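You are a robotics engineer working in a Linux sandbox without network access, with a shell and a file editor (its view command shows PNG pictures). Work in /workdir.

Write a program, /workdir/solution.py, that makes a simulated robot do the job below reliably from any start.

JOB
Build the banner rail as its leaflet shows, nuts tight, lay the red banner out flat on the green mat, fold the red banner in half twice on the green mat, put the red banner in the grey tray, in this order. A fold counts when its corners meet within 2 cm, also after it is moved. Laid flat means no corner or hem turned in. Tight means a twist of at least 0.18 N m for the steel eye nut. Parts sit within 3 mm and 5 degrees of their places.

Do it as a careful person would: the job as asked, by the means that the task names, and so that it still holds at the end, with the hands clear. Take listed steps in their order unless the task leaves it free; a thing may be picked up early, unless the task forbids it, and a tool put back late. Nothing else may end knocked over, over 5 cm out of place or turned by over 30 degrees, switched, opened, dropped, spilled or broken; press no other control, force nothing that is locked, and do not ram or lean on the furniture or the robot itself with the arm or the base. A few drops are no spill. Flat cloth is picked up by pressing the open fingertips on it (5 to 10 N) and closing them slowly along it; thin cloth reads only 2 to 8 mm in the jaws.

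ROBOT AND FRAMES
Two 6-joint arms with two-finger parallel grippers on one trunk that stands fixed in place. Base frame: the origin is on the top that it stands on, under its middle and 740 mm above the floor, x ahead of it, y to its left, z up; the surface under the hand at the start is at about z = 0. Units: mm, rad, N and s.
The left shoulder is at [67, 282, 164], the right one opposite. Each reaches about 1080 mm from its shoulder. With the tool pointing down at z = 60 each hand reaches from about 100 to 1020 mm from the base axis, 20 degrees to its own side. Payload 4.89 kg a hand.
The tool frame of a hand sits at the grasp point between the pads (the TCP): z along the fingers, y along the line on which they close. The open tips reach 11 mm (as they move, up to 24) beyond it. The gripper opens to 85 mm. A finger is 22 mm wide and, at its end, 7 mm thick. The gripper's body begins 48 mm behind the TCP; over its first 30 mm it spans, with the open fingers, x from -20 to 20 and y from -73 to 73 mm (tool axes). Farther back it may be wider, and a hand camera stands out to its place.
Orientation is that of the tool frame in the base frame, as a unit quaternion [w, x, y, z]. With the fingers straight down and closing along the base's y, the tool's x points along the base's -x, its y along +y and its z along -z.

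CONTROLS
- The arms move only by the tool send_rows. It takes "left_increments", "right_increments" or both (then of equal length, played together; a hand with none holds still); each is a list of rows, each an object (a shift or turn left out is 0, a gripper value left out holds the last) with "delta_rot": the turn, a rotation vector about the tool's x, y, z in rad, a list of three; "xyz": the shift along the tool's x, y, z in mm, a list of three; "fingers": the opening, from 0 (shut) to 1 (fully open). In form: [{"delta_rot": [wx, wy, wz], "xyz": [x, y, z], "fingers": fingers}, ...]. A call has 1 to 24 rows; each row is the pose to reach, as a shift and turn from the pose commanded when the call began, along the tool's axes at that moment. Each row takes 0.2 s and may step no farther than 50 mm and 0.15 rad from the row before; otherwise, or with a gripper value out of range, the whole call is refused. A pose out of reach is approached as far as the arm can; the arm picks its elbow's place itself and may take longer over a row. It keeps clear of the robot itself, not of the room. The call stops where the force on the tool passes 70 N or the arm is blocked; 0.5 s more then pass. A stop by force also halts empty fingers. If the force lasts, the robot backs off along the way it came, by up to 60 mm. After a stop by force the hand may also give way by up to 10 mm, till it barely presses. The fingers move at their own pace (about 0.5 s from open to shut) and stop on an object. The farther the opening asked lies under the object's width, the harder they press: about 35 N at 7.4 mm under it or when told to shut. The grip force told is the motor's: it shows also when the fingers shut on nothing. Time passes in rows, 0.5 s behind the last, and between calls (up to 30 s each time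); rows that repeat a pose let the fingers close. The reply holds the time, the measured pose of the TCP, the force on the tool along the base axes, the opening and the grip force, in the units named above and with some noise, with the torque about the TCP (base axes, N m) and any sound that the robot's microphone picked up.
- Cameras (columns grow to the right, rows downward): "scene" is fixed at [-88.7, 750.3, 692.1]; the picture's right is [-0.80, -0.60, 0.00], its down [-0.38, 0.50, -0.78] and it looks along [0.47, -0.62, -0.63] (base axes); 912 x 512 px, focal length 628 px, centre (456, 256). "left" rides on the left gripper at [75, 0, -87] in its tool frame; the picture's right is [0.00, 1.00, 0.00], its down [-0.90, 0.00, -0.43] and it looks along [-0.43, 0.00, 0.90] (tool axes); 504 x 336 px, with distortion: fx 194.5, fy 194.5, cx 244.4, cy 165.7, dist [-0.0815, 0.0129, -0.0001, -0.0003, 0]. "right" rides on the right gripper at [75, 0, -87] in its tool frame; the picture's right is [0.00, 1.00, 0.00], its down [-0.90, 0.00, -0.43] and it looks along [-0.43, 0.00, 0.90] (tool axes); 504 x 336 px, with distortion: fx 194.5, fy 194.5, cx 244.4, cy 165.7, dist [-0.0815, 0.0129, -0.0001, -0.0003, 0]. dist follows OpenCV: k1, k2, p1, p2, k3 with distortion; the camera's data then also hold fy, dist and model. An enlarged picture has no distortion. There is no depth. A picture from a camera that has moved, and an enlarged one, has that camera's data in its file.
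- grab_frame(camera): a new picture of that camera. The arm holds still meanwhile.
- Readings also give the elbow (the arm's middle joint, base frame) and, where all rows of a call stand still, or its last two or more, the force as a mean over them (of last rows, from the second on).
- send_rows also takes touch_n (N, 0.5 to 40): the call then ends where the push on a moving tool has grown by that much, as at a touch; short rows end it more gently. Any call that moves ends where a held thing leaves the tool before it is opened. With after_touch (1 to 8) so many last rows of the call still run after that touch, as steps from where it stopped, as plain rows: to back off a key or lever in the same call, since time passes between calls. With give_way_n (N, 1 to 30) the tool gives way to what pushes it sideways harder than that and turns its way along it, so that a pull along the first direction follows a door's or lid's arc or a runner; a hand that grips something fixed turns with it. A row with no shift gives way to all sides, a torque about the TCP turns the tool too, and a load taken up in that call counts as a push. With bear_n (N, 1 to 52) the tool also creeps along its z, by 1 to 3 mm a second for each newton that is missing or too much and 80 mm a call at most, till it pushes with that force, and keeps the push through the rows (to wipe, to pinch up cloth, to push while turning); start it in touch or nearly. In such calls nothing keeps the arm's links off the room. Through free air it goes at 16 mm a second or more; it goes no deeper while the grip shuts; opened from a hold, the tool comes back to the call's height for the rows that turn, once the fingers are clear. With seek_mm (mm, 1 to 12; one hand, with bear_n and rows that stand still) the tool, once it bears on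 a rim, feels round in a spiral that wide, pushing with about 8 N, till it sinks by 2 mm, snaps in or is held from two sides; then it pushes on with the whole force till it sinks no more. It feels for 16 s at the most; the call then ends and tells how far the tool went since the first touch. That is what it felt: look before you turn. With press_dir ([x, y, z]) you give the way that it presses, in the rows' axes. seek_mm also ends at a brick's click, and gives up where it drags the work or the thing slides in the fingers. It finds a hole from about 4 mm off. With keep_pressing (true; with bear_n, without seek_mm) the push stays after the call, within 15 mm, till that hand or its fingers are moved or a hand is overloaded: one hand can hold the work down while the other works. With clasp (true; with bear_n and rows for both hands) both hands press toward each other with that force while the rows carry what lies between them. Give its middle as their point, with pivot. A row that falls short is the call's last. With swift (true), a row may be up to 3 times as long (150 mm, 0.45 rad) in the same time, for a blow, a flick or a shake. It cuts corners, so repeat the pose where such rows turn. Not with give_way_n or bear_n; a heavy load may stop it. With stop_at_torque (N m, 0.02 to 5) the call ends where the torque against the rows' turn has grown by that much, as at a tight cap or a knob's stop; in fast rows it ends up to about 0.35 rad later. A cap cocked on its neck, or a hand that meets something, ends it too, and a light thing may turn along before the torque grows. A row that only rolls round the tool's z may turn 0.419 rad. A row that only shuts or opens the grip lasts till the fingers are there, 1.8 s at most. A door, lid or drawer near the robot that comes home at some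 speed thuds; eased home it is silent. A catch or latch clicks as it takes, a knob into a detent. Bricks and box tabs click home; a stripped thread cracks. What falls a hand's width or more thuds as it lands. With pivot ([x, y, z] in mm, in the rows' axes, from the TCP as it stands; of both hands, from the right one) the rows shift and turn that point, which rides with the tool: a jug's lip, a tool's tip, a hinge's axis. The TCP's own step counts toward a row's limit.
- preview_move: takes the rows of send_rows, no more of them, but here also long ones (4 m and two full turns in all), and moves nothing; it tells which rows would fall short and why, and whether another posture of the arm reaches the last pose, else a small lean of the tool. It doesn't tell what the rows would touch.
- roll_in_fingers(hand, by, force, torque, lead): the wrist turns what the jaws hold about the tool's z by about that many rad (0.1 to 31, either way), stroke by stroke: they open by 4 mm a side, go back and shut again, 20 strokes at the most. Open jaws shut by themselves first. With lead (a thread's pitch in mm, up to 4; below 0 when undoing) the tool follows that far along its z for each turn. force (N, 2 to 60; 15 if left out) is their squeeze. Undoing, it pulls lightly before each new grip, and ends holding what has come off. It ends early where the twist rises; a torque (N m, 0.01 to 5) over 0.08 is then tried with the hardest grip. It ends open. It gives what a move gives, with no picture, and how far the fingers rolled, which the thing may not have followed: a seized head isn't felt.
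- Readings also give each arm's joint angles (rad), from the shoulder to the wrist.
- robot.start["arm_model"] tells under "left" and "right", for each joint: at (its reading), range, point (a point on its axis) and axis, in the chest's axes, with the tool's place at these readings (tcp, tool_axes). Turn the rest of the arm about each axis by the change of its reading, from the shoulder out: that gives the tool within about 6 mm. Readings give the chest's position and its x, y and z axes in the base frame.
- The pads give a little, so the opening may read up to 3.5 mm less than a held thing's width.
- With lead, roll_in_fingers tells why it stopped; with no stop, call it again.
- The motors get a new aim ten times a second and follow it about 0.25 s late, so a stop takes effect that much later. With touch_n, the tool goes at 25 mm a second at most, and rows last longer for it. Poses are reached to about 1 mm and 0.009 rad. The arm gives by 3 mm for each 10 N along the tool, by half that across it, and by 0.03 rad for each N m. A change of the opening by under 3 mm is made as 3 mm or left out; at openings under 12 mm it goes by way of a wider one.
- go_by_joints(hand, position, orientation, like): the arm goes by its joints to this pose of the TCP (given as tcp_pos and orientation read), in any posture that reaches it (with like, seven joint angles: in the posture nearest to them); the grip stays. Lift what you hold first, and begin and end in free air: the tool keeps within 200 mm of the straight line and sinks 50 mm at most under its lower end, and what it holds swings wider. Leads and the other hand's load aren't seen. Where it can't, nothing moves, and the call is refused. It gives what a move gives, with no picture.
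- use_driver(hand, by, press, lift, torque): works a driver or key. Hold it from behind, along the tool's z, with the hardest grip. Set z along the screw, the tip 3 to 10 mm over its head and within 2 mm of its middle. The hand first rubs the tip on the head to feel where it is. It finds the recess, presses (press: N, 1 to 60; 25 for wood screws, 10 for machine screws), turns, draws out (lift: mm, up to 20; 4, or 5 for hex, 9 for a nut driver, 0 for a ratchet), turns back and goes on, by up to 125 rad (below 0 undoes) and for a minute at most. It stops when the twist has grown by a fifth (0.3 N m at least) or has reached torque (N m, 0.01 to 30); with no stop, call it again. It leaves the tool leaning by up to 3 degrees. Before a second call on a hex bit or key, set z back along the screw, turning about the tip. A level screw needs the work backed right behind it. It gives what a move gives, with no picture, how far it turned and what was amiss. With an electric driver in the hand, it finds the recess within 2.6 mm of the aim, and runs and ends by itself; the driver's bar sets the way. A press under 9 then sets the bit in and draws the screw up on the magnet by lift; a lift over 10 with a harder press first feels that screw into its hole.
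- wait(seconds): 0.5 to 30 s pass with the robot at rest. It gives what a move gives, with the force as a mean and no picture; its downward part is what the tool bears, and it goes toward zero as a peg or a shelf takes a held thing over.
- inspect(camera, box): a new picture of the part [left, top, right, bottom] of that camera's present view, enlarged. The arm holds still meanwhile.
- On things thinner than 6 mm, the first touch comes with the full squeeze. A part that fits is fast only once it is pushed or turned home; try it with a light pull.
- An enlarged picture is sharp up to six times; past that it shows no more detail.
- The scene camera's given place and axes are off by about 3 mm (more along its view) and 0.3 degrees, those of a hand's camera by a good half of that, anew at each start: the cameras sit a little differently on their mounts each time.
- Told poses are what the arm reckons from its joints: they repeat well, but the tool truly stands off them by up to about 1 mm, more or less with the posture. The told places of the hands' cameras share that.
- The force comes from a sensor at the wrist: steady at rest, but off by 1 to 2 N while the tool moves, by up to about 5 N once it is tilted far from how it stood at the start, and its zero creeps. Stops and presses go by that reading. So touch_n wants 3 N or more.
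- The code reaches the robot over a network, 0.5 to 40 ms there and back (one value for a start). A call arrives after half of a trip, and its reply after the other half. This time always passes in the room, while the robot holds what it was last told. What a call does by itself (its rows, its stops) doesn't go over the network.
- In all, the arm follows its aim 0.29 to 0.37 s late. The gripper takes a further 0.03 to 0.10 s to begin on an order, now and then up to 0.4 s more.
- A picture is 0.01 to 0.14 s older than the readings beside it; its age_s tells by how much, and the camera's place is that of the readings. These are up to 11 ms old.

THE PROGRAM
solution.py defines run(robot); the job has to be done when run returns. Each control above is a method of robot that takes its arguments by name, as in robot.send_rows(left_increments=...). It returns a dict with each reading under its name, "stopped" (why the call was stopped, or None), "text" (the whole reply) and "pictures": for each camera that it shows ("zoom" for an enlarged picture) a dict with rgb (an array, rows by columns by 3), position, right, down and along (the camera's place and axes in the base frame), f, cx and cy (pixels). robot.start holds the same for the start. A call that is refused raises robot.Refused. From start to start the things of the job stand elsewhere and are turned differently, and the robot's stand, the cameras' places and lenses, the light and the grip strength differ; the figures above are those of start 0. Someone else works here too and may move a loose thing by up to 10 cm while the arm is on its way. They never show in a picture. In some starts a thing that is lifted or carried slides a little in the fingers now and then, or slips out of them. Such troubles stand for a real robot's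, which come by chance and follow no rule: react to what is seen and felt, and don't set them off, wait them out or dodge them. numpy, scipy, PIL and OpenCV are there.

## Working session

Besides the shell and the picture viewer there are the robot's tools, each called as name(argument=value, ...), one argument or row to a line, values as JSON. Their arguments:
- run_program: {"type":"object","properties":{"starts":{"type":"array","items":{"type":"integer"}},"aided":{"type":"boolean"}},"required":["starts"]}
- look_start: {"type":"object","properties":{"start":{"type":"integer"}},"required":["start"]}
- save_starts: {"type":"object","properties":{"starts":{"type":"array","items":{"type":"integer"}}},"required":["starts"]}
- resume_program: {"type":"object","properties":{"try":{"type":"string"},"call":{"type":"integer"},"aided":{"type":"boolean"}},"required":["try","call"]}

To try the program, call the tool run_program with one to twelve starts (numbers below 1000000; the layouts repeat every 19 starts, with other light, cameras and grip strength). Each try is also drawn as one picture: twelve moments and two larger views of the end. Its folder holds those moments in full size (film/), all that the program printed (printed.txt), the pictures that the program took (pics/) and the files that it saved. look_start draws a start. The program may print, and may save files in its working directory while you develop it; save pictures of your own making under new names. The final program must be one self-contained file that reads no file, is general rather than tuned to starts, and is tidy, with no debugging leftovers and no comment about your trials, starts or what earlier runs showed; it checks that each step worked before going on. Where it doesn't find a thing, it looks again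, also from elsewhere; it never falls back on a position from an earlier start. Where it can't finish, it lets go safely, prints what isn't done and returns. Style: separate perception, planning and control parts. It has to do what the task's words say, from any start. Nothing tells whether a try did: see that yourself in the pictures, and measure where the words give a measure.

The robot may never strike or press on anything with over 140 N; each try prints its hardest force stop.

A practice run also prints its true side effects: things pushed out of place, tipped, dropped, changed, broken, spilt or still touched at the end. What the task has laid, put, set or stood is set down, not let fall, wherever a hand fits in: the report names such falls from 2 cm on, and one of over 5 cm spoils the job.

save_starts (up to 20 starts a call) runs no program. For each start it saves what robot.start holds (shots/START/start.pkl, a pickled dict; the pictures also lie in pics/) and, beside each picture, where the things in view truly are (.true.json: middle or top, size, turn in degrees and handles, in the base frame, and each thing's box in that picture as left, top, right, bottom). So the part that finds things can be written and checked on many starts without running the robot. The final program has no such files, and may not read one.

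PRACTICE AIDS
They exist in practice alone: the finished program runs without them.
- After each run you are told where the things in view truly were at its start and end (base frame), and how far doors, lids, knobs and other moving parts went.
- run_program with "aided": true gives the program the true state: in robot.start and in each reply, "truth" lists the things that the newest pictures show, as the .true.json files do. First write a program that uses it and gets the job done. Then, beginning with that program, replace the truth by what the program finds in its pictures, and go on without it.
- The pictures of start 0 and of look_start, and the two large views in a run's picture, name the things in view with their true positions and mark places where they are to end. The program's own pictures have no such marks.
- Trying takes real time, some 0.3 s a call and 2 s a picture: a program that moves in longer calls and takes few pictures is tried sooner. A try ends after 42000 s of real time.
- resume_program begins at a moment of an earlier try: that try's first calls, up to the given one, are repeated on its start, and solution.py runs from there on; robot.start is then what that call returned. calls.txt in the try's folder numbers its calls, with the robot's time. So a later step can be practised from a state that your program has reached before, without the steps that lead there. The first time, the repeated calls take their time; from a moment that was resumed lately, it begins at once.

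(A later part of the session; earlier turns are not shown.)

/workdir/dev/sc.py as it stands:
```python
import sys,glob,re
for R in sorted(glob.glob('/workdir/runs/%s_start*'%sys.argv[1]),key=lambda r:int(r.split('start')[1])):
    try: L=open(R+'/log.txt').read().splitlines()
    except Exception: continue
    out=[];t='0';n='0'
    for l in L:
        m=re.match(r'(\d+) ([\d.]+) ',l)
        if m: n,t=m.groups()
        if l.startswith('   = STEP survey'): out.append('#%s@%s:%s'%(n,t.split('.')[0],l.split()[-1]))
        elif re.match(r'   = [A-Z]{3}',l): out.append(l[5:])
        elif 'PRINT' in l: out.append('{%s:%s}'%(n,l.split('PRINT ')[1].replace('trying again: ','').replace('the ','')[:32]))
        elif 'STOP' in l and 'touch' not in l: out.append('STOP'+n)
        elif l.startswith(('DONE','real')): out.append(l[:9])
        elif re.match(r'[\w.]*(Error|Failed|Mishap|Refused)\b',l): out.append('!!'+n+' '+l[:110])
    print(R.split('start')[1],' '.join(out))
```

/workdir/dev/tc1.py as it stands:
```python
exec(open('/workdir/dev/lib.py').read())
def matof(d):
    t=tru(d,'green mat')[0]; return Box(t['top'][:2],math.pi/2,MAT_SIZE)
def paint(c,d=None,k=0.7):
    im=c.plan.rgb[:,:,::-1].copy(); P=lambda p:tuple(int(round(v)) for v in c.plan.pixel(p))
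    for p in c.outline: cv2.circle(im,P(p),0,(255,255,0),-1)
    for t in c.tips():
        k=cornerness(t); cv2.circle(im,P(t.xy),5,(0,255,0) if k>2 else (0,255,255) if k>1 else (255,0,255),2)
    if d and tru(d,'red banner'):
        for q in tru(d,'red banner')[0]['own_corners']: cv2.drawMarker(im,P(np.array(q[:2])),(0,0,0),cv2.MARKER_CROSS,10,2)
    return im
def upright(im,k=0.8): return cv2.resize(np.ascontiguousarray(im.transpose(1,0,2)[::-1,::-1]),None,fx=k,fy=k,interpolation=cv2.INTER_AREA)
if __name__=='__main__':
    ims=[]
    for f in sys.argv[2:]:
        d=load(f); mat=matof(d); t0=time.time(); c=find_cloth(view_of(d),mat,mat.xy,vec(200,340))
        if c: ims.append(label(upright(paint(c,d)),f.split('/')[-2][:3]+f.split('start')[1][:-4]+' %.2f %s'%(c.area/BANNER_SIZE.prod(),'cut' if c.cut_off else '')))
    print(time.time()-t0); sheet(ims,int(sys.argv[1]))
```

```bash
cd /workdir && cat src/20_vision.py dev/f1.py dev/hooks.py dev/lib.py dev/mock.py
```

```text
# ======================================================================================
# Perception: cameras, top views and outline fitting
# ======================================================================================

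FINGER_LINE = 0.13
TABLE_WARMTH, WARMTH_SPAN = 0.43, 0.48


def hue(rgb):
    """About 0 for grey and for the table, below -0.5 for the mat, above 0.3 for the banner."""
    logs = np.log(rgb.astype(np.float32) + 4)
    return logs[..., 0] + logs[..., 2] - 2 * logs[..., 1]


def warmth(rgb):
    logs = np.log(rgb.astype(np.float32) + 4)
    return logs[..., 0] - logs[..., 2]


def lightness(rgb):
    return np.log(rgb.astype(np.float32).mean(-1) + 4)


def disc(radius):
    size = 2 * max(1, int(round(radius))) + 1
    return cv2.getStructuringElement(cv2.MORPH_ELLIPSE, (size, size))


def morph(mask, operation, radius):
    return cv2.morphologyEx(mask.astype(np.uint8), operation, disc(radius)) > 0


def largest(mask):
    labels, count = ndimage.label(mask)
    return labels == 1 + np.bincount(labels.ravel(), minlength=2)[1:].argmax() if count else mask


def hull(mask):
    filled = np.zeros(mask.shape, np.uint8)
    if mask.any():
        cv2.fillConvexPoly(filled, cv2.convexHull(np.argwhere(mask)[:, ::-1].astype(np.int32)), 1)
    return filled > 0


class View:
    """A picture with its camera; mount corrects the told camera pose (shift, turn; camera axes)."""

    def __init__(self, picture, mount=np.zeros(6)):
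        self.picture = picture
        self.rgb = np.asarray(picture["rgb"])[:, :, :3]
        told = np.array([picture["right"], picture["down"], picture["along"]], float).T
        self.eye = np.array(picture["position"], float) + told @ mount[:3]
        self.axes = told @ turn(mount[3:])
        self.focal = vec(picture["f"], picture.get("fy", picture["f"]))
        self.centre = vec(picture["cx"], picture["cy"]) - 0.5
        self.radial = np.array(picture.get("dist", [0, 0]), float)[:2]
        self.tensors = {}

    def project(self, points):
        local = (np.asarray(points, float) - self.eye) @ self.axes
        xy = local[..., :2] / np.maximum(local[..., 2:], 1.0)
        r2 = np.minimum((xy ** 2).sum(-1, keepdims=True), 9.0)
        return xy * (1 + self.radial[0] * r2 + self.radial[1] * r2 ** 2) * self.focal + self.centre

    def scale(self, point):
        """Pixels to a millimetre at this point."""
        return self.focal[0] / max(1.0, (np.asarray(point, float) - self.eye) @ self.axes[:, 2])

    def shows(self, pixels, margin=1.0):
        """Which pixels lie in the picture and above the hand's own fingers."""
        height, width = self.rgb.shape[:2]
        bottom = min(height - 1, self.centre[1] + FINGER_LINE * self.focal[1])
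        return ((pixels[..., 0] >= margin) & (pixels[..., 0] <= width - 1 - margin)
                & (pixels[..., 1] >= margin) & (pixels[..., 1] <= bottom - margin))

    def edge_strength(self, pixels, normals, blur):
        """How clearly (0 to 1) the picture has an edge across the normals at these pixels."""
        blur = round(blur, 1)
        if blur not in self.tensors:
            image = np.log(self.rgb.astype(np.float32) + 25.0)
            gx, gy = (ndimage.gaussian_filter(image, (blur, blur, 0), order=order) * (2.5 * blur)
                      for order in ((0, 1, 0), (1, 0, 0)))
            self.tensors[blur] = [(a * b).mean(2) for a, b in ((gx, gx), (gx, gy), (gy, gy))]
        where = [pixels[..., 1], pixels[..., 0]]
        xx, xy, yy = (ndimage.map_coordinates(t, where, order=1) for t in self.tensors[blur])
        nx, ny = normals[..., 0], normals[..., 1]
        over = np.maximum(xx * nx * nx + 2 * xy * nx * ny + yy * ny * ny, 0)
        strength = np.maximum(np.sqrt(over) - np.sqrt(np.maximum(xx + yy - over, 0)), 0)
        return strength / (strength + 0.15)


class Plan:
    """A picture laid out on a level plane; columns run along angle, rows across it."""

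    def __init__(self, view, centre, half, z, pitch, angle=0.0):
        self.view, self.z, self.pitch = view, z, pitch
        self.basis = np.array([direction(angle), across(direction(angle))])
        count = np.round(np.ones(2) * half / pitch).astype(int)
        self.origin = np.asarray(centre[:2], float) - (count * pitch) @ self.basis
        self.xy = self.point(np.stack(np.meshgrid(*(np.arange(2 * n + 1) for n in count)), -1))
        pixels = view.project(np.dstack([self.xy, np.full(self.xy.shape[:2], z)])).astype(np.float32)
        shrink = pitch * view.scale(at_height(centre, z))
        source = cv2.GaussianBlur(view.rgb, (0, 0), 0.4 * shrink) if shrink > 1.5 else view.rgb
        self.rgb = cv2.remap(source, pixels[..., 0], pixels[..., 1], cv2.INTER_LINEAR,
                             borderMode=cv2.BORDER_REPLICATE)
        self.seen = view.shows(pixels)

    def colours(self):
        """Hue, greyness (0 on the table, 1 on grey things) and lightness over that of the table."""
        rgb = cv2.GaussianBlur(self.rgb, (0, 0), 0.7)
        hues, warm, light = hue(rgb), warmth(rgb), lightness(rgb)
        table = self.seen & (np.abs(hues) < 0.2) & (np.abs(warm - TABLE_WARMTH) < 0.2)
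        if table.sum() < 200:
            return hues, (TABLE_WARMTH - warm) / WARMTH_SPAN, light - np.median(light)
        return (hues - np.median(hues[table]), (np.median(warm[table]) - warm) / WARMTH_SPAN,
                light - np.median(light[table]))

    def point(self, pixels):
        return self.origin + (np.asarray(pixels, float) * self.pitch) @ self.basis

    def pixel(self, points):
        return (np.asarray(points, float)[..., :2] - self.origin) @ self.basis.T / self.pitch

    def cast(self, points):
        """The pixels at which points above or below the plane appear."""
        rays = np.asarray(points, float) - self.view.eye
        ground = self.view.eye + rays * (self.z - self.view.eye[2]) / rays[..., 2:]
        return np.round(self.pixel(ground)).astype(np.int32)


def arc(centre, u, v, angles):
    """Points and tangents of a circle spanned by the radii u and v."""
    c, s = np.cos(angles)[:, None], np.sin(angles)[:, None]
    return np.hstack([centre + c * u + s * v, (c * v - s * u) / norm(u)])


def line(a, b, gap=1.0):
    shares = np.linspace(0.05, 0.95, max(2, int(norm(b - a) / gap)))[:, None]
    return np.hstack([a + shares * (b - a), np.tile(unit(b - a), (len(shares), 1))])


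def circle(centre, axis, radius, gap=1.0):
    u = unit(np.cross(axis, vec(0.3, 0.9, 0.1))) * radius
    return arc(centre, u, np.cross(axis, u), np.linspace(0, 2 * math.pi, int(6.3 * radius / gap), endpoint=False))


def cylinder(eye, foot, top, radius, bore=0.0, gap=1.0):
    """The visible edges of a cylinder, as points with tangents."""
    near, far = (top, foot) if (eye - top) @ (top - foot) > (eye - foot) @ (foot - top) else (foot, top)
    axis = unit(near - far)
    side = unit(np.cross(axis, eye - near)) * radius
    front = np.cross(side, axis)
    half = np.linspace(-1.5, 1.5, int(3 * radius / gap))
    slant = norm(np.cross(axis, unit(eye - near)))
    edges = [circle(near, axis, radius, gap), arc(far, front, side, half)]
    edges += [line(far + s, near + s, gap / max(slant, 0.05)) for s in (side, -side)]
    if bore and slant < 0.97:
        edges.append(circle(near, axis, bore, gap))
    return np.vstack(edges)


def outline_score(view, edges, blur, shifts=np.zeros((1, 2))):
    """The mean edge strength along the edges, for each level shift of them."""
    middle = edges[:, :3].mean(0)
    pixels = view.project(edges[:, :3])
    run = view.project(edges[:, :3] + 0.2 * edges[:, 3:]) - pixels
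    normals = run[:, ::-1] * (1, -1) / np.maximum(np.linalg.norm(run, axis=1, keepdims=True), 1e-6)
    moves = view.project(middle + np.pad(shifts, ((0, 0), (0, 1)))) - view.project(middle)
    blur = max(0.9, blur * view.scale(middle))
    return view.edge_strength(pixels + moves[:, None], normals, blur).mean(1)


class Sighting:
    """Where a thing was seen: its place on the table, its heading and how well the outline fitted."""

    def __init__(self, xy, angle, score=1.0, kind="", floor=0.0):
        self.xy, self.angle, self.score, self.kind, self.floor = np.asarray(xy, float), angle, score, kind, floor


def fit_outline(view, shape, xy, reach, angles=(0.0,), blur=0.8):
    """Searches round xy, and over the angles, for the pose at which shape(eye, xy, angle) fits best."""
    ticks = np.arange(-reach, reach + 0.01, 1.3 * blur)
    shifts = np.stack(np.meshgrid(ticks, ticks), -1).reshape(-1, 2)
    leads = []
    for angle in angles:
        scores = outline_score(view, shape(view.eye, xy, angle)[::2], blur, shifts)
        leads.append((scores.max(), *(xy + shifts[scores.argmax()]), angle))
    free = 3 if len(angles) > 1 else 2
    best = None
    for lead in sorted(leads, reverse=True)[:3]:
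        pose = np.array(lead[1:])
        for width in (blur, 0.25):
            def misfit(change):
                x, y, angle = pose + np.pad(change, (0, 3 - free))
                return -outline_score(view, shape(view.eye, vec(x, y), angle), width)[0]
            steps = np.vstack([np.zeros(free), np.diag(vec(1, 1, 0.07)[:free] * width)])
            found = optimize.minimize(misfit, steps[0], method="Nelder-Mead",
                                      options={"initial_simplex": steps, "xatol": 0.02, "fatol": 1e-3, "maxfev": 70})
            pose[:free] += found.x
        if best is None or -found.fun > best.score:
            best = Sighting(pose[:2], pose[2], -found.fun)
    return best


def peak(scores):
    """The column and row of the highest score, to a fraction of a pixel."""
    row, column = np.unravel_index(scores[1:-1, 1:-1].argmax(), np.array(scores.shape) - 2)
    place = []
    for first, (a, b, c) in ((column, scores[row + 1, column:column + 3]), (row, scores[row:row + 3, column + 1])):
        place.append(first + 1 + np.clip((a - c) / (2 * min(a - 2 * b + c, -1e-9)), -1, 1))
    return np.array(place)


def calibrate_mount(pictures, spot):
    """The camera mount error that makes pictures of one patterned spot agree, and their disagreement."""
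    def pattern(view, half):
        grey = np.log(Plan(view, spot, half, spot[2], 0.2).rgb.astype(np.float32).sum(2) + 30)
        return cv2.GaussianBlur(grey, (0, 0), 1.5) - cv2.GaussianBlur(grey, (0, 0), 6)

    def misfit(values):
        mount, point = values[:6], at_height(values[6:], spot[2])
        views = [View(picture, mount) for picture in pictures]
        errors = [(view.project(point) - pixel) / view.scale(point) / 0.15 for view, pixel in zip(views, pixels)]
        return np.r_[np.ravel(errors), mount[:3] / 2.0, mount[3:] / 0.003]

    told = [View(picture) for picture in pictures]
    template, pixels = pattern(told[0], 15), []
    for view in told:
        shift = peak(cv2.matchTemplate(pattern(view, 24), template, cv2.TM_CCOEFF_NORMED)) * 0.2 - 9
        pixels.append(view.project(spot + at_height(shift, 0)))
    found = optimize.least_squares(misfit, np.r_[np.zeros(6), spot[:2]], x_scale=[1, 1, 1, 0.003, 0.003, 0.003, 1, 1])
    return found.x[:6], 0.15 * np.abs(found.fun[:-6]).max()
def banner():
    for t in TRUTH.get('now', []):
        if t['name']=='red banner': return t
def corners(): return np.array(banner()['own_corners'],float)
def logc(tag):
    t=banner()
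    if t: log('   C',tag,*[f1(c).replace('.0','') for c in t['own_corners']],'open',t['lies_open'],'top',t['top_z'])
def after(owner,name,fn):
    f0=getattr(owner,name)
    def _w(*a,**k):
        r=f0(*a,**k); fn(a,r); return r
    setattr(owner,name,_w)
def before(owner,name,fn):
    f0=getattr(owner,name)
    def _w(*a,**k):
        fn(a); return f0(*a,**k)
    setattr(owner,name,_w)
def showp(p): return '[%s %s in%.0f yaw%.2f]'%(p.hand[0],f1(p.spot),math.degrees(heading(p.inward)),p.yaw)
after(Fingers,'survey',lambda a,r:(logc('survey'),log('   = STEP survey area %.2f'%(r.area/BANNER_SIZE.prod()))))
after(Sheet,'__init__',lambda a,r:log('   = sheet sides',f1(a[0].sides),'gaps',f1(a[0].gaps),'dents',f1(a[0].dents)))
before(Fingers,'pinch',lambda a:log('   = pinch',*map(showp,a[1])))
after(Fingers,'pinch',lambda a,r:logc('pinched %s'%r))
before(Fingers,'unpinch',lambda a:logc('laid'))
after(Spreader,'tauten',lambda a,r:(logc('taut %.0f'%r),a[0].arms.call('grab_frame',camera='scene')))
after(Spreader,'take_first_corner',lambda a,r:log('   = COR%.1f'%r[2]))
after(Spreader,'take_opposite_corner',lambda a,r:log('   = OPP' if r else '   = NOOPP'))
after(Spreader,'take_next_corner',lambda a,r:log('   = NXT%.0f'%math.degrees(a[1].slant) if r else '   = NONXT'))
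after(Spreader,'by_hem',lambda a,r:r and log('   = HEM%+d'%a[0].held_side))
after(Spreader,'look_from_left',lambda a,r:(logc('look'),r and log('   = tips',*['%s k%.1f d%.0f'%(f1(t.xy),cornerness(t),norm(at_height(t.xy,4)-a[0].fingers.tips('right'))) for t in r.tips()])))
def to_tray(arms,eyes,scene,fingers,sheet,variant):
    arms.travel({'right':(vec(400,-520,330),tool(0))},200); eyes.area('right',vec(400,-540),vec(200,200))
    t=[t for t in TRUTH['now'] if 'tray' in t['name']][0]; log('   tray',t)
    tray=Box(t.get('centre',t.get('top'))[:2],math.radians(t['yaw']+90),(314,214))
    fl,nl,nr,fr=sheet.corners
    edge=(fl+fr)/2; inw=unit(nl+nr-fl-fr); way=-tray.basis[1]; end=tray.xy+way*62
    p=pinch_at('right',edge+inw*18,inw,scene,56,1.0)
    if not fingers.pinch([p],sheet.cloth,14): log('   = MISS'); return
    ch=wrap(heading(-way)-heading(inw)); here=fingers.tips('right')[:2]
    A=lambda xy,z,k=1:{'right':aloft('right',at_height(xy,z),p.yaw+ch*k)}
    if variant==0:
        land=end-way*150
        fingers.carry([A(here+inw*30,80,0),A(here+inw*60,175,0)],step=30); logc('hang'); arms.call('grab_frame',camera='scene')
        fingers.carry([A(land,175)],step=35); logc('over')
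        fingers.carry([A(land+way*a,h) for a,h in descent(112,150)]+[A(end,16)],step=25)
    else:
        rim=tray.xy-way*107
        fingers.carry([A(here+vec(10,-40),40,0.3),A(here+vec(10,-120),45,0.7),A(rim-way*60,62),A(rim+way*10,70)],step=30); logc('rim'); arms.call('grab_frame',camera='scene')
        fingers.carry([A(rim+way*80,55),A(end+way*10,22),A(end+way*10,16)],step=25)
    p.inward=-way; logc('down')
    fingers.unpinch([p]); logc('intray')
    arms.travel({'right':aloft('right',at_height(tray.xy,280),0)},200); eyes.area('right',tray.xy,vec(170,170)); logc('END')
def go(robot):
    arms=Arms(robot); eyes=Eyes(arms); scene=Scene(); bench=Bench(arms,eyes,scene)
    variant=int(abs(robot.start['right_tcp_pos'][0])*10)%2; log('variant',variant)
    for shift in (0,):
        arms.travel({'left':(vec(400,400,330),tool(0)),'right':OVERVIEW},330)
    view=eyes.whole('right'); scene.mat=mat=find_mat([view]); scene.leaflet=arms.leaflet=find_leaflet(view,mat)
    scene.rail=Box(on_mat(mat,0,335),0,RAIL_SIZE)
    fingers=Fingers(arms,eyes,scene); folder=Folder(arms,eyes,scene,fingers)
    sheet=Spreader(arms,eyes,scene,fingers).spread(); log('   = FLAT')
    folder.first_fold(sheet); sheet=Sheet(fingers.survey(),mat); log('   = FOLD1')
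    folder.second_fold(sheet); sheet=Sheet(fingers.survey(),mat); log('   = FOLD2')
    to_tray(arms,eyes,scene,fingers,sheet,variant); log('DONE')
LIMIT[0]=230
run=guarded(go)

import pickle, time, sys, traceback
T0 = time.time(); PICN = [0]; TRUTH = {}
def log(*a):
    with open('log.txt', 'a') as f: print(*a, file=f)
def _who(skip=()):
    f = sys._getframe(2); names = []
    while f and len(names) < 2:
        n = f.f_code.co_name
        if n not in ('call', 'roll', 'play', 'follow', 'move', 'shift', 'travel', 'enlarge', 'spot', 'area', 'whole', 'reach', '<lambda>', '<listcomp>', '<genexpr>', '<dictcomp>', '_call', '_w') : names.append(n)
        f = f.f_back
    return '<'.join(names)
def f1(v): return '(' + ','.join('%.1f' % x for x in v) + ')'
LIMIT = [520]
_call0 = Arms.call; CALLN = [0]
def _call(self, control, **k):
    CALLN[0] += 1
    if self.state['time_s'] > LIMIT[0]: raise SystemError('dev time limit')
    try: r = _call0(self, control, **k)
    except Exception as e:
        log(CALLN[0], 'REFUSED', _who(), control, str(e)[:200]); raise
    tr = r.get('truth') or []
    tr = tr['things'] if isinstance(tr, dict) else tr
    TRUTH['now'] = tr
    if control in ('grab_frame', 'inspect'):
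        pic = dict(r['pictures']['zoom' if control == 'inspect' else k['camera']]); PICN[0] += 1
        pic['png'] = cv2.imencode('.png', np.asarray(pic.pop('rgb')))[1]
        name = '%03d_%s' % (PICN[0], _who().split('<')[0])
        pickle.dump({'pic': pic, 'truth': tr, 'hand': k['camera'], 'mount': TRUTH.get('mount', {}).get(k['camera']), 'state': {a: b for a, b in self.state.items() if a not in ('pictures', 'truth', 'text', 'arm_model')}}, open(name + '.pkl', 'wb'))
        log(CALLN[0], '  pic', name)
    elif control == 'preview_move':
        if not r['text'].startswith('every'): log(CALLN[0], '  no', _who(), r['text'][:110].replace('\n', ' '))
    else:
        hs = [h for h in HANDS if h + '_increments' in k or k.get('hand') == h] or HANDS
        opt = ' '.join('%s=%.2g' % (a, b) for a, b in k.items() if isinstance(b, (int, float)) and a != 'swift')
        for key in r:
            if 'sound' in key and r[key]: log('   SOUND', r[key])
        s = (r['stopped'] or ''); s = s.split('): ')[-1][:45] if s else ''
        log(CALLN[0], r['time_s'], _who(), opt, *['%s%s F%s T%.2f j%.2f w%.1f' % (h[0], f1(r[h + '_tcp_pos']), f1(r.get(h + '_mean force', r[h + '_ft_force'])), r[h + '_ft_torque'][2], r[h + '_joint angles'][-1], r[h + '_width']) for h in hs], ('STOP ' + s) if s else '')
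    return r
Arms.call = _call
_eyes0 = Eyes.__init__
def _eyes(self, arms):
    _eyes0(self, arms); TRUTH['mount'] = self.mount
Eyes.__init__ = _eyes
def show(x):
    if isinstance(x, Sighting): return '[%s %s %.0f s%.2f]' % (x.kind, f1(x.xy), math.degrees(x.angle), x.score)
    if isinstance(x, Box): return '[box %s %.1f %s]' % (f1(x.xy), math.degrees(x.angle), f1(x.size))
    if isinstance(x, Grasp): return '[grasp %s %s o%.0f yaw%.2f lean%.2f>%.2f]' % (x.part.kind, x.hand, x.hold.offset, x.yaw, x.lean, x.towards)
    if isinstance(x, np.ndarray): return f1(x.ravel()[:12])
    if isinstance(x, (list, tuple)): return '(' + ' '.join(show(y) for y in x) + ')'
    if isinstance(x, float): return '%.2f' % x
    return str(x)[:150]
def trace(owner, *names):
    for name in names:
        def make(fn, name):
            def _w(*a, **k):
                r = fn(*a, **k); log('   =', name, show(r)); return r
            return _w
        if owner is None: globals()[name] = make(globals()[name], name)
        else: setattr(owner, name, make(getattr(owner, name), name))
def truths(*keys):
    log('   truth', *['%s%s/%s/%s' % (t['name'].split()[-1], f1(t.get('centre', t.get('top'))), t.get('yaw'), t.get('tilt')) for t in TRUTH.get('now', []) if any(k in t['name'] for k in keys)])
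def guarded(go):
    def run(robot):
        try: go(robot)
        except Exception: log(traceback.format_exc())
        log('real', time.time() - T0)
    return run

def print(*a, file=None):
    if file is None: log('   PRINT', *a)
    else: file.write(' '.join(map(str, a)) + '\n')
import glob,pickle,sys,os,time,json
src=''.join(open(f).read() for f in sorted(glob.glob('/workdir/src/*.py')))
exec(compile(src,'src','exec'),globals())
def load(f):
    d=pickle.load(open(f,'rb'))
    if 'png' in d['pic']: d['pic']['rgb']=cv2.imdecode(d['pic']['png'],1)
    tr=d.get('truth') or []; d['truth']=tr['things'] if isinstance(tr,dict) else tr; return d
def tru(d,name): return [t for t in d['truth'] if name in t['name']]
def draw(view,edges,im=None,col=(0,255,0)):
    im=cv2.resize(view.rgb[:,:,::-1],None,fx=2,fy=2,interpolation=cv2.INTER_CUBIC) if im is None else im
    for p in view.project(edges[:,:3]): cv2.circle(im,tuple(int(round(v*2+0.5)) for v in p),1,col,-1)
    return im
def crop(view,im,P,half,size=260):
    c=view.project(P)*2; w=half*view.scale(P)*2
    return cv2.warpAffine(im,np.array([[size/2/w,0,size/2-c[0]*size/2/w],[0,size/2/w,size/2-c[1]*size/2/w]]),(size,size))
def label(im,t):
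    for k,l in enumerate(t.split('\n')): cv2.putText(im,l,(3,13+14*k),0,0.42,(0,255,255),1)
    return im
def sheet(ims,cols,out='/workdir/view/a.png'):
    H=max(i.shape[0] for i in ims); W=max(i.shape[1] for i in ims)
    ims=[np.pad(i,((0,H-i.shape[0]),(0,W-i.shape[1]),(0,0))) for i in ims]
    while len(ims)%cols: ims.append(ims[0]*0)
    cv2.imwrite(out,np.vstack([np.hstack(ims[i:i+cols]) for i in range(0,len(ims),cols)]))
np.set_printoptions(precision=2,suppress=True,linewidth=160)
def alltruth(R):
    T={}
    for f in sorted(glob.glob(R+'/*.pkl')):
        for t in load(f)['truth']: T[(t['name'],tuple(t.get('centre',t.get('top'))))]=t
    return {'truth':list(T.values())}
def rail_of(d): return np.array([t for t in d['truth'] if t['name']=='banner rail'][0]['centre'])
def view_of(d): return View(d['pic'],d['mount'] if d.get('mount') is not None else np.zeros(6))
"""Kinematic stand-in: catches typos, reach and hand-distance problems. usage: mock.py MX MY"""
import sys,os,pickle,numpy as np,cv2,math
from scipy.spatial.transform import Rotation as Ro
os.makedirs('/tmp/mock',exist_ok=True); os.chdir('/tmp/mock'); os.system('rm -f /tmp/mock/*')
G={}; exec(compile(open('/workdir/solution.py').read(),'sol','exec'),G)
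M=np.array([float(sys.argv[1]),float(sys.argv[2])])
def rect(x0,x1,y0,y1): return [(x1,y1),(x0,y1),(x0,y0),(x1,y0)]
STATES=[[(130,0),(130,70),(-40,130),(-60,60),(-150,0),(-30,-30),(-10,40)],[(0,215),(-60,155),(-30,-230),(30,-230),(60,155)],
 [(125,255),(-104,111),(-35,0),(-104,-110),(125,-253)],[(120,255),(-110,255),(-135,200),(-135,-170),(120,-175)],rect(-130,140,-175,255),rect(-135,135,-45,170),rect(-55,80,-77,138)]
class Rob:
    Refused=ValueError
    def __init__(s):
        s.start=pickle.load(open('/workdir/shots/0/start.pkl','rb')); s.t=0; s.k=int(sys.argv[3]) if len(sys.argv)>3 else 0; s.lift=False
        s.P={h:np.array(s.start[h+'_tcp_pos']) for h in('left','right')}; s.R={h:np.diag([-1.,1,-1]) for h in s.P}; s.W={h:85. for h in s.P}; s.n=0
    def reply(s,**k):
        r={'time_s':round(s.t,1),'stopped':None,'text':'every row','truth':[{'name':'grey tray','top':[424.0,-590.0,4.0],'yaw':-95.0}]}
        for h in s.P:
            x,y,z,w=Ro.from_matrix(s.R[h]).as_quat()
            r.update({h+'_tcp_pos':list(s.P[h]),h+'_orientation':[w,x,y,z],h+'_ft_force':[0,0,0],h+'_ft_torque':[0,0,0],h+'_width':s.W[h],h+'_joint angles':[0]*7})
        r.update(k); return r
    def send_rows(s,left_increments=None,right_increments=None,**o):
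        s.n+=1; rows={h:r for h,r in(('left',left_increments),('right',right_increments)) if r}; P0=dict(s.P); R0=dict(s.R); warn={}
        for i in range(len(next(iter(rows.values())))):
            for h in rows:
                r=rows[h][i]; p=P0[h]+R0[h]@np.array(r['xyz']); R=R0[h]@Ro.from_rotvec(r['delta_rot']).as_matrix(); m=3 if o.get('swift') else 1
                a=Ro.from_matrix(s.R[h].T@R).as_rotvec()
                if np.linalg.norm(p-s.P[h])>50*m+.01 or (np.linalg.norm(a)>.15*m+1e-6 and np.abs(a[:2]).max()>1e-4): raise ValueError('step too long')
                s.P[h],s.R[h]=p,R
                if 'fingers' in r:
                    w=max(r['fingers']*85,2.4 if 'bear_n' in o or s.W[h]==2.4 else 0)
                    if s.W[h]==2.4 and w>2.4 and (h=='right' or s.k==1): s.k=min(s.k+1,len(STATES)-1)
                    if s.k==0 and s.W['right']==2.4 and p[2]>400: s.k=1
                    s.W[h]=w
                g=G['reach_margin'](h,p,R)
                if g<0: warn[h+' reach']=min(warn.get(h+' reach',0),round(g))
                g=G['wrist_roll'](h,p,R)
                if abs(g)>3: warn[h+' roll']=round(g,2)
            pts={h:s.P[h]+np.vstack([G['HAND_CORNERS'],[[0,0,24],[0,0,-180],[0,0,-242]]])@s.R[h].T for h in s.P}
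            d=np.linalg.norm(pts['left'][:,None]-pts['right'][None],axis=2).min()
            if d<110: warn['near']=min(warn.get('near',(999,)),(round(d),i,[int(v) for v in np.r_[s.P['left'],s.P['right']]]))
            s.t+=.2
        if 'bear_n' in o:
            for h in rows: s.P[h]=s.P[h]+s.R[h][:,2]*(3+24*-s.R[h][2,2]-s.P[h][2])/s.R[h][2,2]
        if warn: G['log']('   WARN',warn)
        s.t+=.5; return s.reply()
    def preview_move(s,**k): return {'text':'every row'}
    def wait(s,seconds): s.t+=seconds; return s.reply()
    def pic(s,cam,box=None):
        if cam=='scene': cam='right'
        R=s.R[cam]; ax=R@np.array([[0,1,0],[-.903,0,-.43],[-.43,0,.903]]).T; eye=s.P[cam]+R@np.array([75,0,-87.]); f,cx,cy=194.5,244.4,165.7
        if box:
            z=min(504/(box[2]-box[0]),336/(box[3]-box[1])); f*=z; cx=(cx-(box[0]+box[2])/2)*z+252; cy=(cy-(box[1]+box[3])/2)*z+168
        tex=np.full((1600,1200,3),(150,118,96),np.uint8); T=lambda q:np.round(np.array(q)+(200,900)).astype(np.int32)
        cv2.fillPoly(tex,[T(M+rect(-170,170,-280,280))],(50,125,95))
        c,sn=math.cos(-.09),math.sin(-.09); rot=np.array([[c,sn],[-sn,c]])
        cv2.fillPoly(tex,[T(np.array(rect(-161,161,-111,111))@rot+(424,-590))],(170,172,178))
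        cv2.fillPoly(tex,[T(M+STATES[s.k])],(150,90,110))
        u,v=np.meshgrid(np.arange(504)+.5,np.arange(336)+.5); d=np.stack([(u-cx)/f,(v-cy)/f,u*0+1],-1)@ax.T
        q=(eye+d*((4-eye[2])/np.minimum(d[...,2:],-1e-3))).astype(np.float32)
        return dict(rgb=cv2.remap(tex,q[...,0]+200,q[...,1]+900,1,borderMode=cv2.BORDER_REPLICATE),position=eye,right=ax[:,0],down=ax[:,1],along=ax[:,2],f=f,cx=cx,cy=cy)
    def grab_frame(s,camera): return s.reply(pictures={camera:s.pic(camera)})
    def inspect(s,camera,box): return s.reply(pictures={'zoom':s.pic(camera,box)})
G['LIMIT'][0]=900
G['run'](Rob())
```

```bash
cd /workdir && python dev/sc.py 023; cat dev/sv2.py dev/cu.py dev/an6.py; C=8 K=0.55 python dev/sv2.py 023 7 8 9 10 11
```

```text
7 #5@4:0.23 COR1.3 NOOPP #17@25:0.38 COR1.0 NOOPP #30@50:0.37 COR1.1 NOOPP #42@70:0.38 COR1.7 NOOPP #55@94:0.27 COR2.0 OPP NONXT #83@138:0.64 COR2.0 OPP NONXT #112@183:0.63 COR2.0 OPP NONXT #140@228:0.65 !!142 SystemError: dev time limit real 3269
8 #5@3:0.24 COR2.0 OPP NONXT #34@50:0.60 COR1.9 NOOPP #46@70:0.33 COR1.7 NOOPP #58@93:0.31 COR0.5 NOOPP #70@115:0.37 COR0.5 OPP NXT-90 #108@179:0.49 COR1.5 NOOPP #120@201:0.34 COR0.1 NOOPP #132@223:0.30 !!137 SystemError: dev time limit real 3037
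9 #5@4:0.23 {14:fingers did not get banner} #16@19:0.23 COR0.7 NOOPP #28@39:0.41 COR1.8 NOOPP #40@60:0.40 COR1.3 OPP NXT0 STOP70 {70:left hand did not get where it w} #73@112:0.50 COR2.0 OPP NONXT #101@157:0.61 COR2.0 OPP NXT-90 #138@217:0.83 !!147 SystemError: dev time limit real 3480
10 #5@4:0.22 COR1.7 NOOPP #17@26:0.39 COR2.0 STOP24 {24:banner slipped out of right hand} #26@39:0.34 COR2.0 NOOPP #38@61:0.26 COR1.0 NOOPP #51@85:0.41 COR2.0 NOOPP #63@106:0.37 COR2.0 NOOPP #75@129:0.40 COR2.0 OPP NXT0 #113@191:0.95 COR2.0 OPP !!136 SystemError: dev time limit real 3766
11 #5@3:0.21 COR1.2 NOOPP #17@26:0.26 COR1.2 NOOPP #30@47:0.43 COR1.2 NOOPP #42@69:0.49 COR2.0 NOOPP #54@91:0.40 COR2.0 OPP NXT0 #93@153:1.02 HEM+1 #106@174:0.96 HEM-1 #120@196:1.02 HEM+1 #133@216:0.93 COR1.7 !!141 SystemError: dev time limit real 3351
12 #5@3:0.23 COR2.0 OPP NXT0 #43@64:1.03 FLAT #54@83:0.53 FOLD1 #64@101:0.27 FOLD2 DONE real 1920
13 #5@3:0.24 COR2.0 OPP NXT0 {42:left hand did not get where it w} {44:left hand did not get where it w} {46:left hand did not get where it w} {48:left hand did not get where it w} {50:left hand did not get where it w} {52:left hand did not get where it w} {54:left hand did not get where it w} {56:left hand did not get where it w} {58:left hand did not get where it w} {60:left hand did not get where it w} {62:left hand did not get where it w} {64:left hand did not get where it w} {66:left hand did not get where it w} {68:left hand did not get where it w} {70:left hand did not get where it w} {72:left hand did not get where it w} {74:left hand did not get where it w} {76:left hand did not get where it w} {78:left hand did not get where it w} {80:left hand did not get where it w} {82:left hand did not get where it w} {84:left hand did not get where it w} {86:left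 hand did not get where it w} real 1248
14 #5@3:0.32 COR2.0 OPP NXT0 #43@65:0.98 HEM+1 #57@86:0.99 HEM-1 {71:left hand did not get where it w} {73:left hand did not get where it w} {75:left hand did not get where it w} {77:left hand did not get where it w} {79:left hand did not get where it w} {81:left hand did not get where it w} {83:left hand did not get where it w} {85:left hand did not get where it w} {87:left hand did not get where it w} {89:left hand did not get where it w} {91:left hand did not get where it w} {93:left hand did not get where it w} {95:left hand did not get where it w} {97:left hand did not get where it w} {99:left hand did not get where it w} {101:left hand did not get where it w} {103:left hand did not get where it w} {105:left hand did not get where it w} {107:left hand did not get where it w} {109:left hand did not get where it w} {111:left hand did not get where it w} real 1670
15 #5@3:0.25 COR2.0 OPP NXT0 #44@65:1.01 {53:fingers did not get banner} #55@80:1.02 FLAT #66@105:0.53 FOLD1 #76@128:0.35 FOLD2 DONE real 2577
16 #5@4:0.23 COR2.0 OPP NONXT #34@51:0.62 COR2.0 OPP NXT-90 #71@111:0.46 COR2.0 OPP NONXT #101@158:0.49 COR1.7 OPP NXT-90 #142@223:0.50 COR0.7 !!148 SystemError: dev time limit real 3418
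17 #5@3:0.25 COR2.0 OPP NXT0 #43@66:1.04 FLAT #54@89:0.54 FOLD1 #64@112:0.28 FOLD2 DONE real 2342
18 #5@3:0.29 COR1.2 NOOPP #18@24:0.35 {27:fingers did not get banner} #29@40:0.35 COR1.9 OPP NXT-90 #67@103:0.46 COR2.0 OPP NXT-90 #106@165:0.43 COR2.0 OPP NXT0 #144@225:0.43 !!150 SystemError: dev time limit real 3347
"""sv2.py RUN starts... : surveys and left looks in order, one row a start"""
exec(open('/workdir/dev/tc1.py').read().split("if __name__")[0])
run=sys.argv[1]; K=float(os.environ.get('K',0.42)); C=int(os.environ.get('C',10)); rows=[]
for s in sys.argv[2:]:
    R='/workdir/runs/%s_start%s'%(run,s); A=alltruth(R); mat=matof(A); ims=[]
    for f in sorted(glob.glob(R+'/*survey.pkl')+glob.glob(R+'/*look_from_left.pkl')):
        d=load(f)
        if d['pic']['f']<200: continue
        c=find_cloth(view_of(d),mat,mat.xy,vec(200,330))
        if c: ims.append(label(upright(paint(c,d),K),s+' '+f.split('/')[-1][:5]+' %.2f'%(c.area/BANNER_SIZE.prod())))
    ims+=[ims[0]*0]*(-len(ims)%C); rows+=ims
sheet(rows,C)
"""cu.py RUN start:pic ... : close-ups of the four corners"""
exec(open('/workdir/dev/tc1.py').read().split("if __name__")[0])
ims=[]
for a in sys.argv[2:]:
    s,n=a.split(':'); R='/workdir/runs/%s_start%s'%(sys.argv[1],s); mat=matof(alltruth(R)); d=load(glob.glob(R+'/%03d_*.pkl'%int(n))[0])
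    c=find_cloth(view_of(d),mat,mat.xy,SURVEY_HALF); sh=Sheet(c,mat); T=np.array(tru(d,'red banner')[0]['own_corners'])
    for k,q in enumerate(sh.corners):
        p=Plan(view_of(d),q+unit(c.centre-q)*30,55,4.5,0.6); im=p.rgb[:,:,::-1].copy(); P=lambda q:tuple(int(round(v)) for v in p.pixel(q))
        cv2.circle(im,P(q),2,(0,255,255),-1)
        for t in T: cv2.drawMarker(im,P(t[:2]),(0,0,0),cv2.MARKER_CROSS,10,1)
        t=T[np.linalg.norm(T[:,:2]-q,axis=1).argmin()]
        ims.append(label(upright(im,1),'%s %s g%.0f e%.0f z%.0f'%(a,['FL','NL','NR','FR'][k],sh.gaps[k],norm(t[:2]-q),t[2])))
sheet(ims,8)
import sys,glob,re,numpy as np
V=lambda s:[np.array([float(x) for x in m.split(',')]) for m in re.findall(r'\(([-\d.,]+)\)',s)]
for R in sorted(glob.glob('/workdir/runs/%s_start*'%sys.argv[1]),key=lambda r:int(r.split('start')[1])):
    L=open(R+'/log.txt').read().splitlines(); P={}; rec={}; n=0
    for l in L:
        m=re.match(r'(\d+) [\d.]+ ',l)
        if m:
            n=m.group(1)
            for h,p in re.findall(r' ([lr])\(([-\d.,]+)\)',l): P[h]=np.array([float(x) for x in p.split(',')])
        if l.startswith('   C '):
            tag=l.split()[1]; C=np.array(V(l)[:4])
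            if tag in('pinched','taut','laid'): rec[tag]=(C,dict(P))
            if tag=='survey' and 'laid' in rec and 'taut' in rec and float(l.split('open')[1].split()[0])>0.85:
                Ct,Pt=rec['taut']; way=np.sign(rec['laid'][1]['r'][0]-Pt['r'][0]); ks=[np.linalg.norm(Ct-(Pt[h]-(0,0,24)),axis=1).argmin() for h in 'lr']
                for h,k in zip('lr',ks):
                    sg=np.array([way,1 if h=='l' else -1,1]); o=lambda t:((rec[t][0][k]-rec[t][1][h]+(0,0,24))*sg).round().astype(int)
                    print(R.split('start')[1],n,h,'corner',k,'way %+d'%way,'pinched',o('pinched'),'taut',o('taut'),'laid',o('laid'),'end',((C[k]-rec['laid'][1][h])*sg)[:2].round().astype(int),'z',C[k][2],'hem %.0f'%np.linalg.norm(C[ks[0]]-C[ks[1]]))
                rec={}
```

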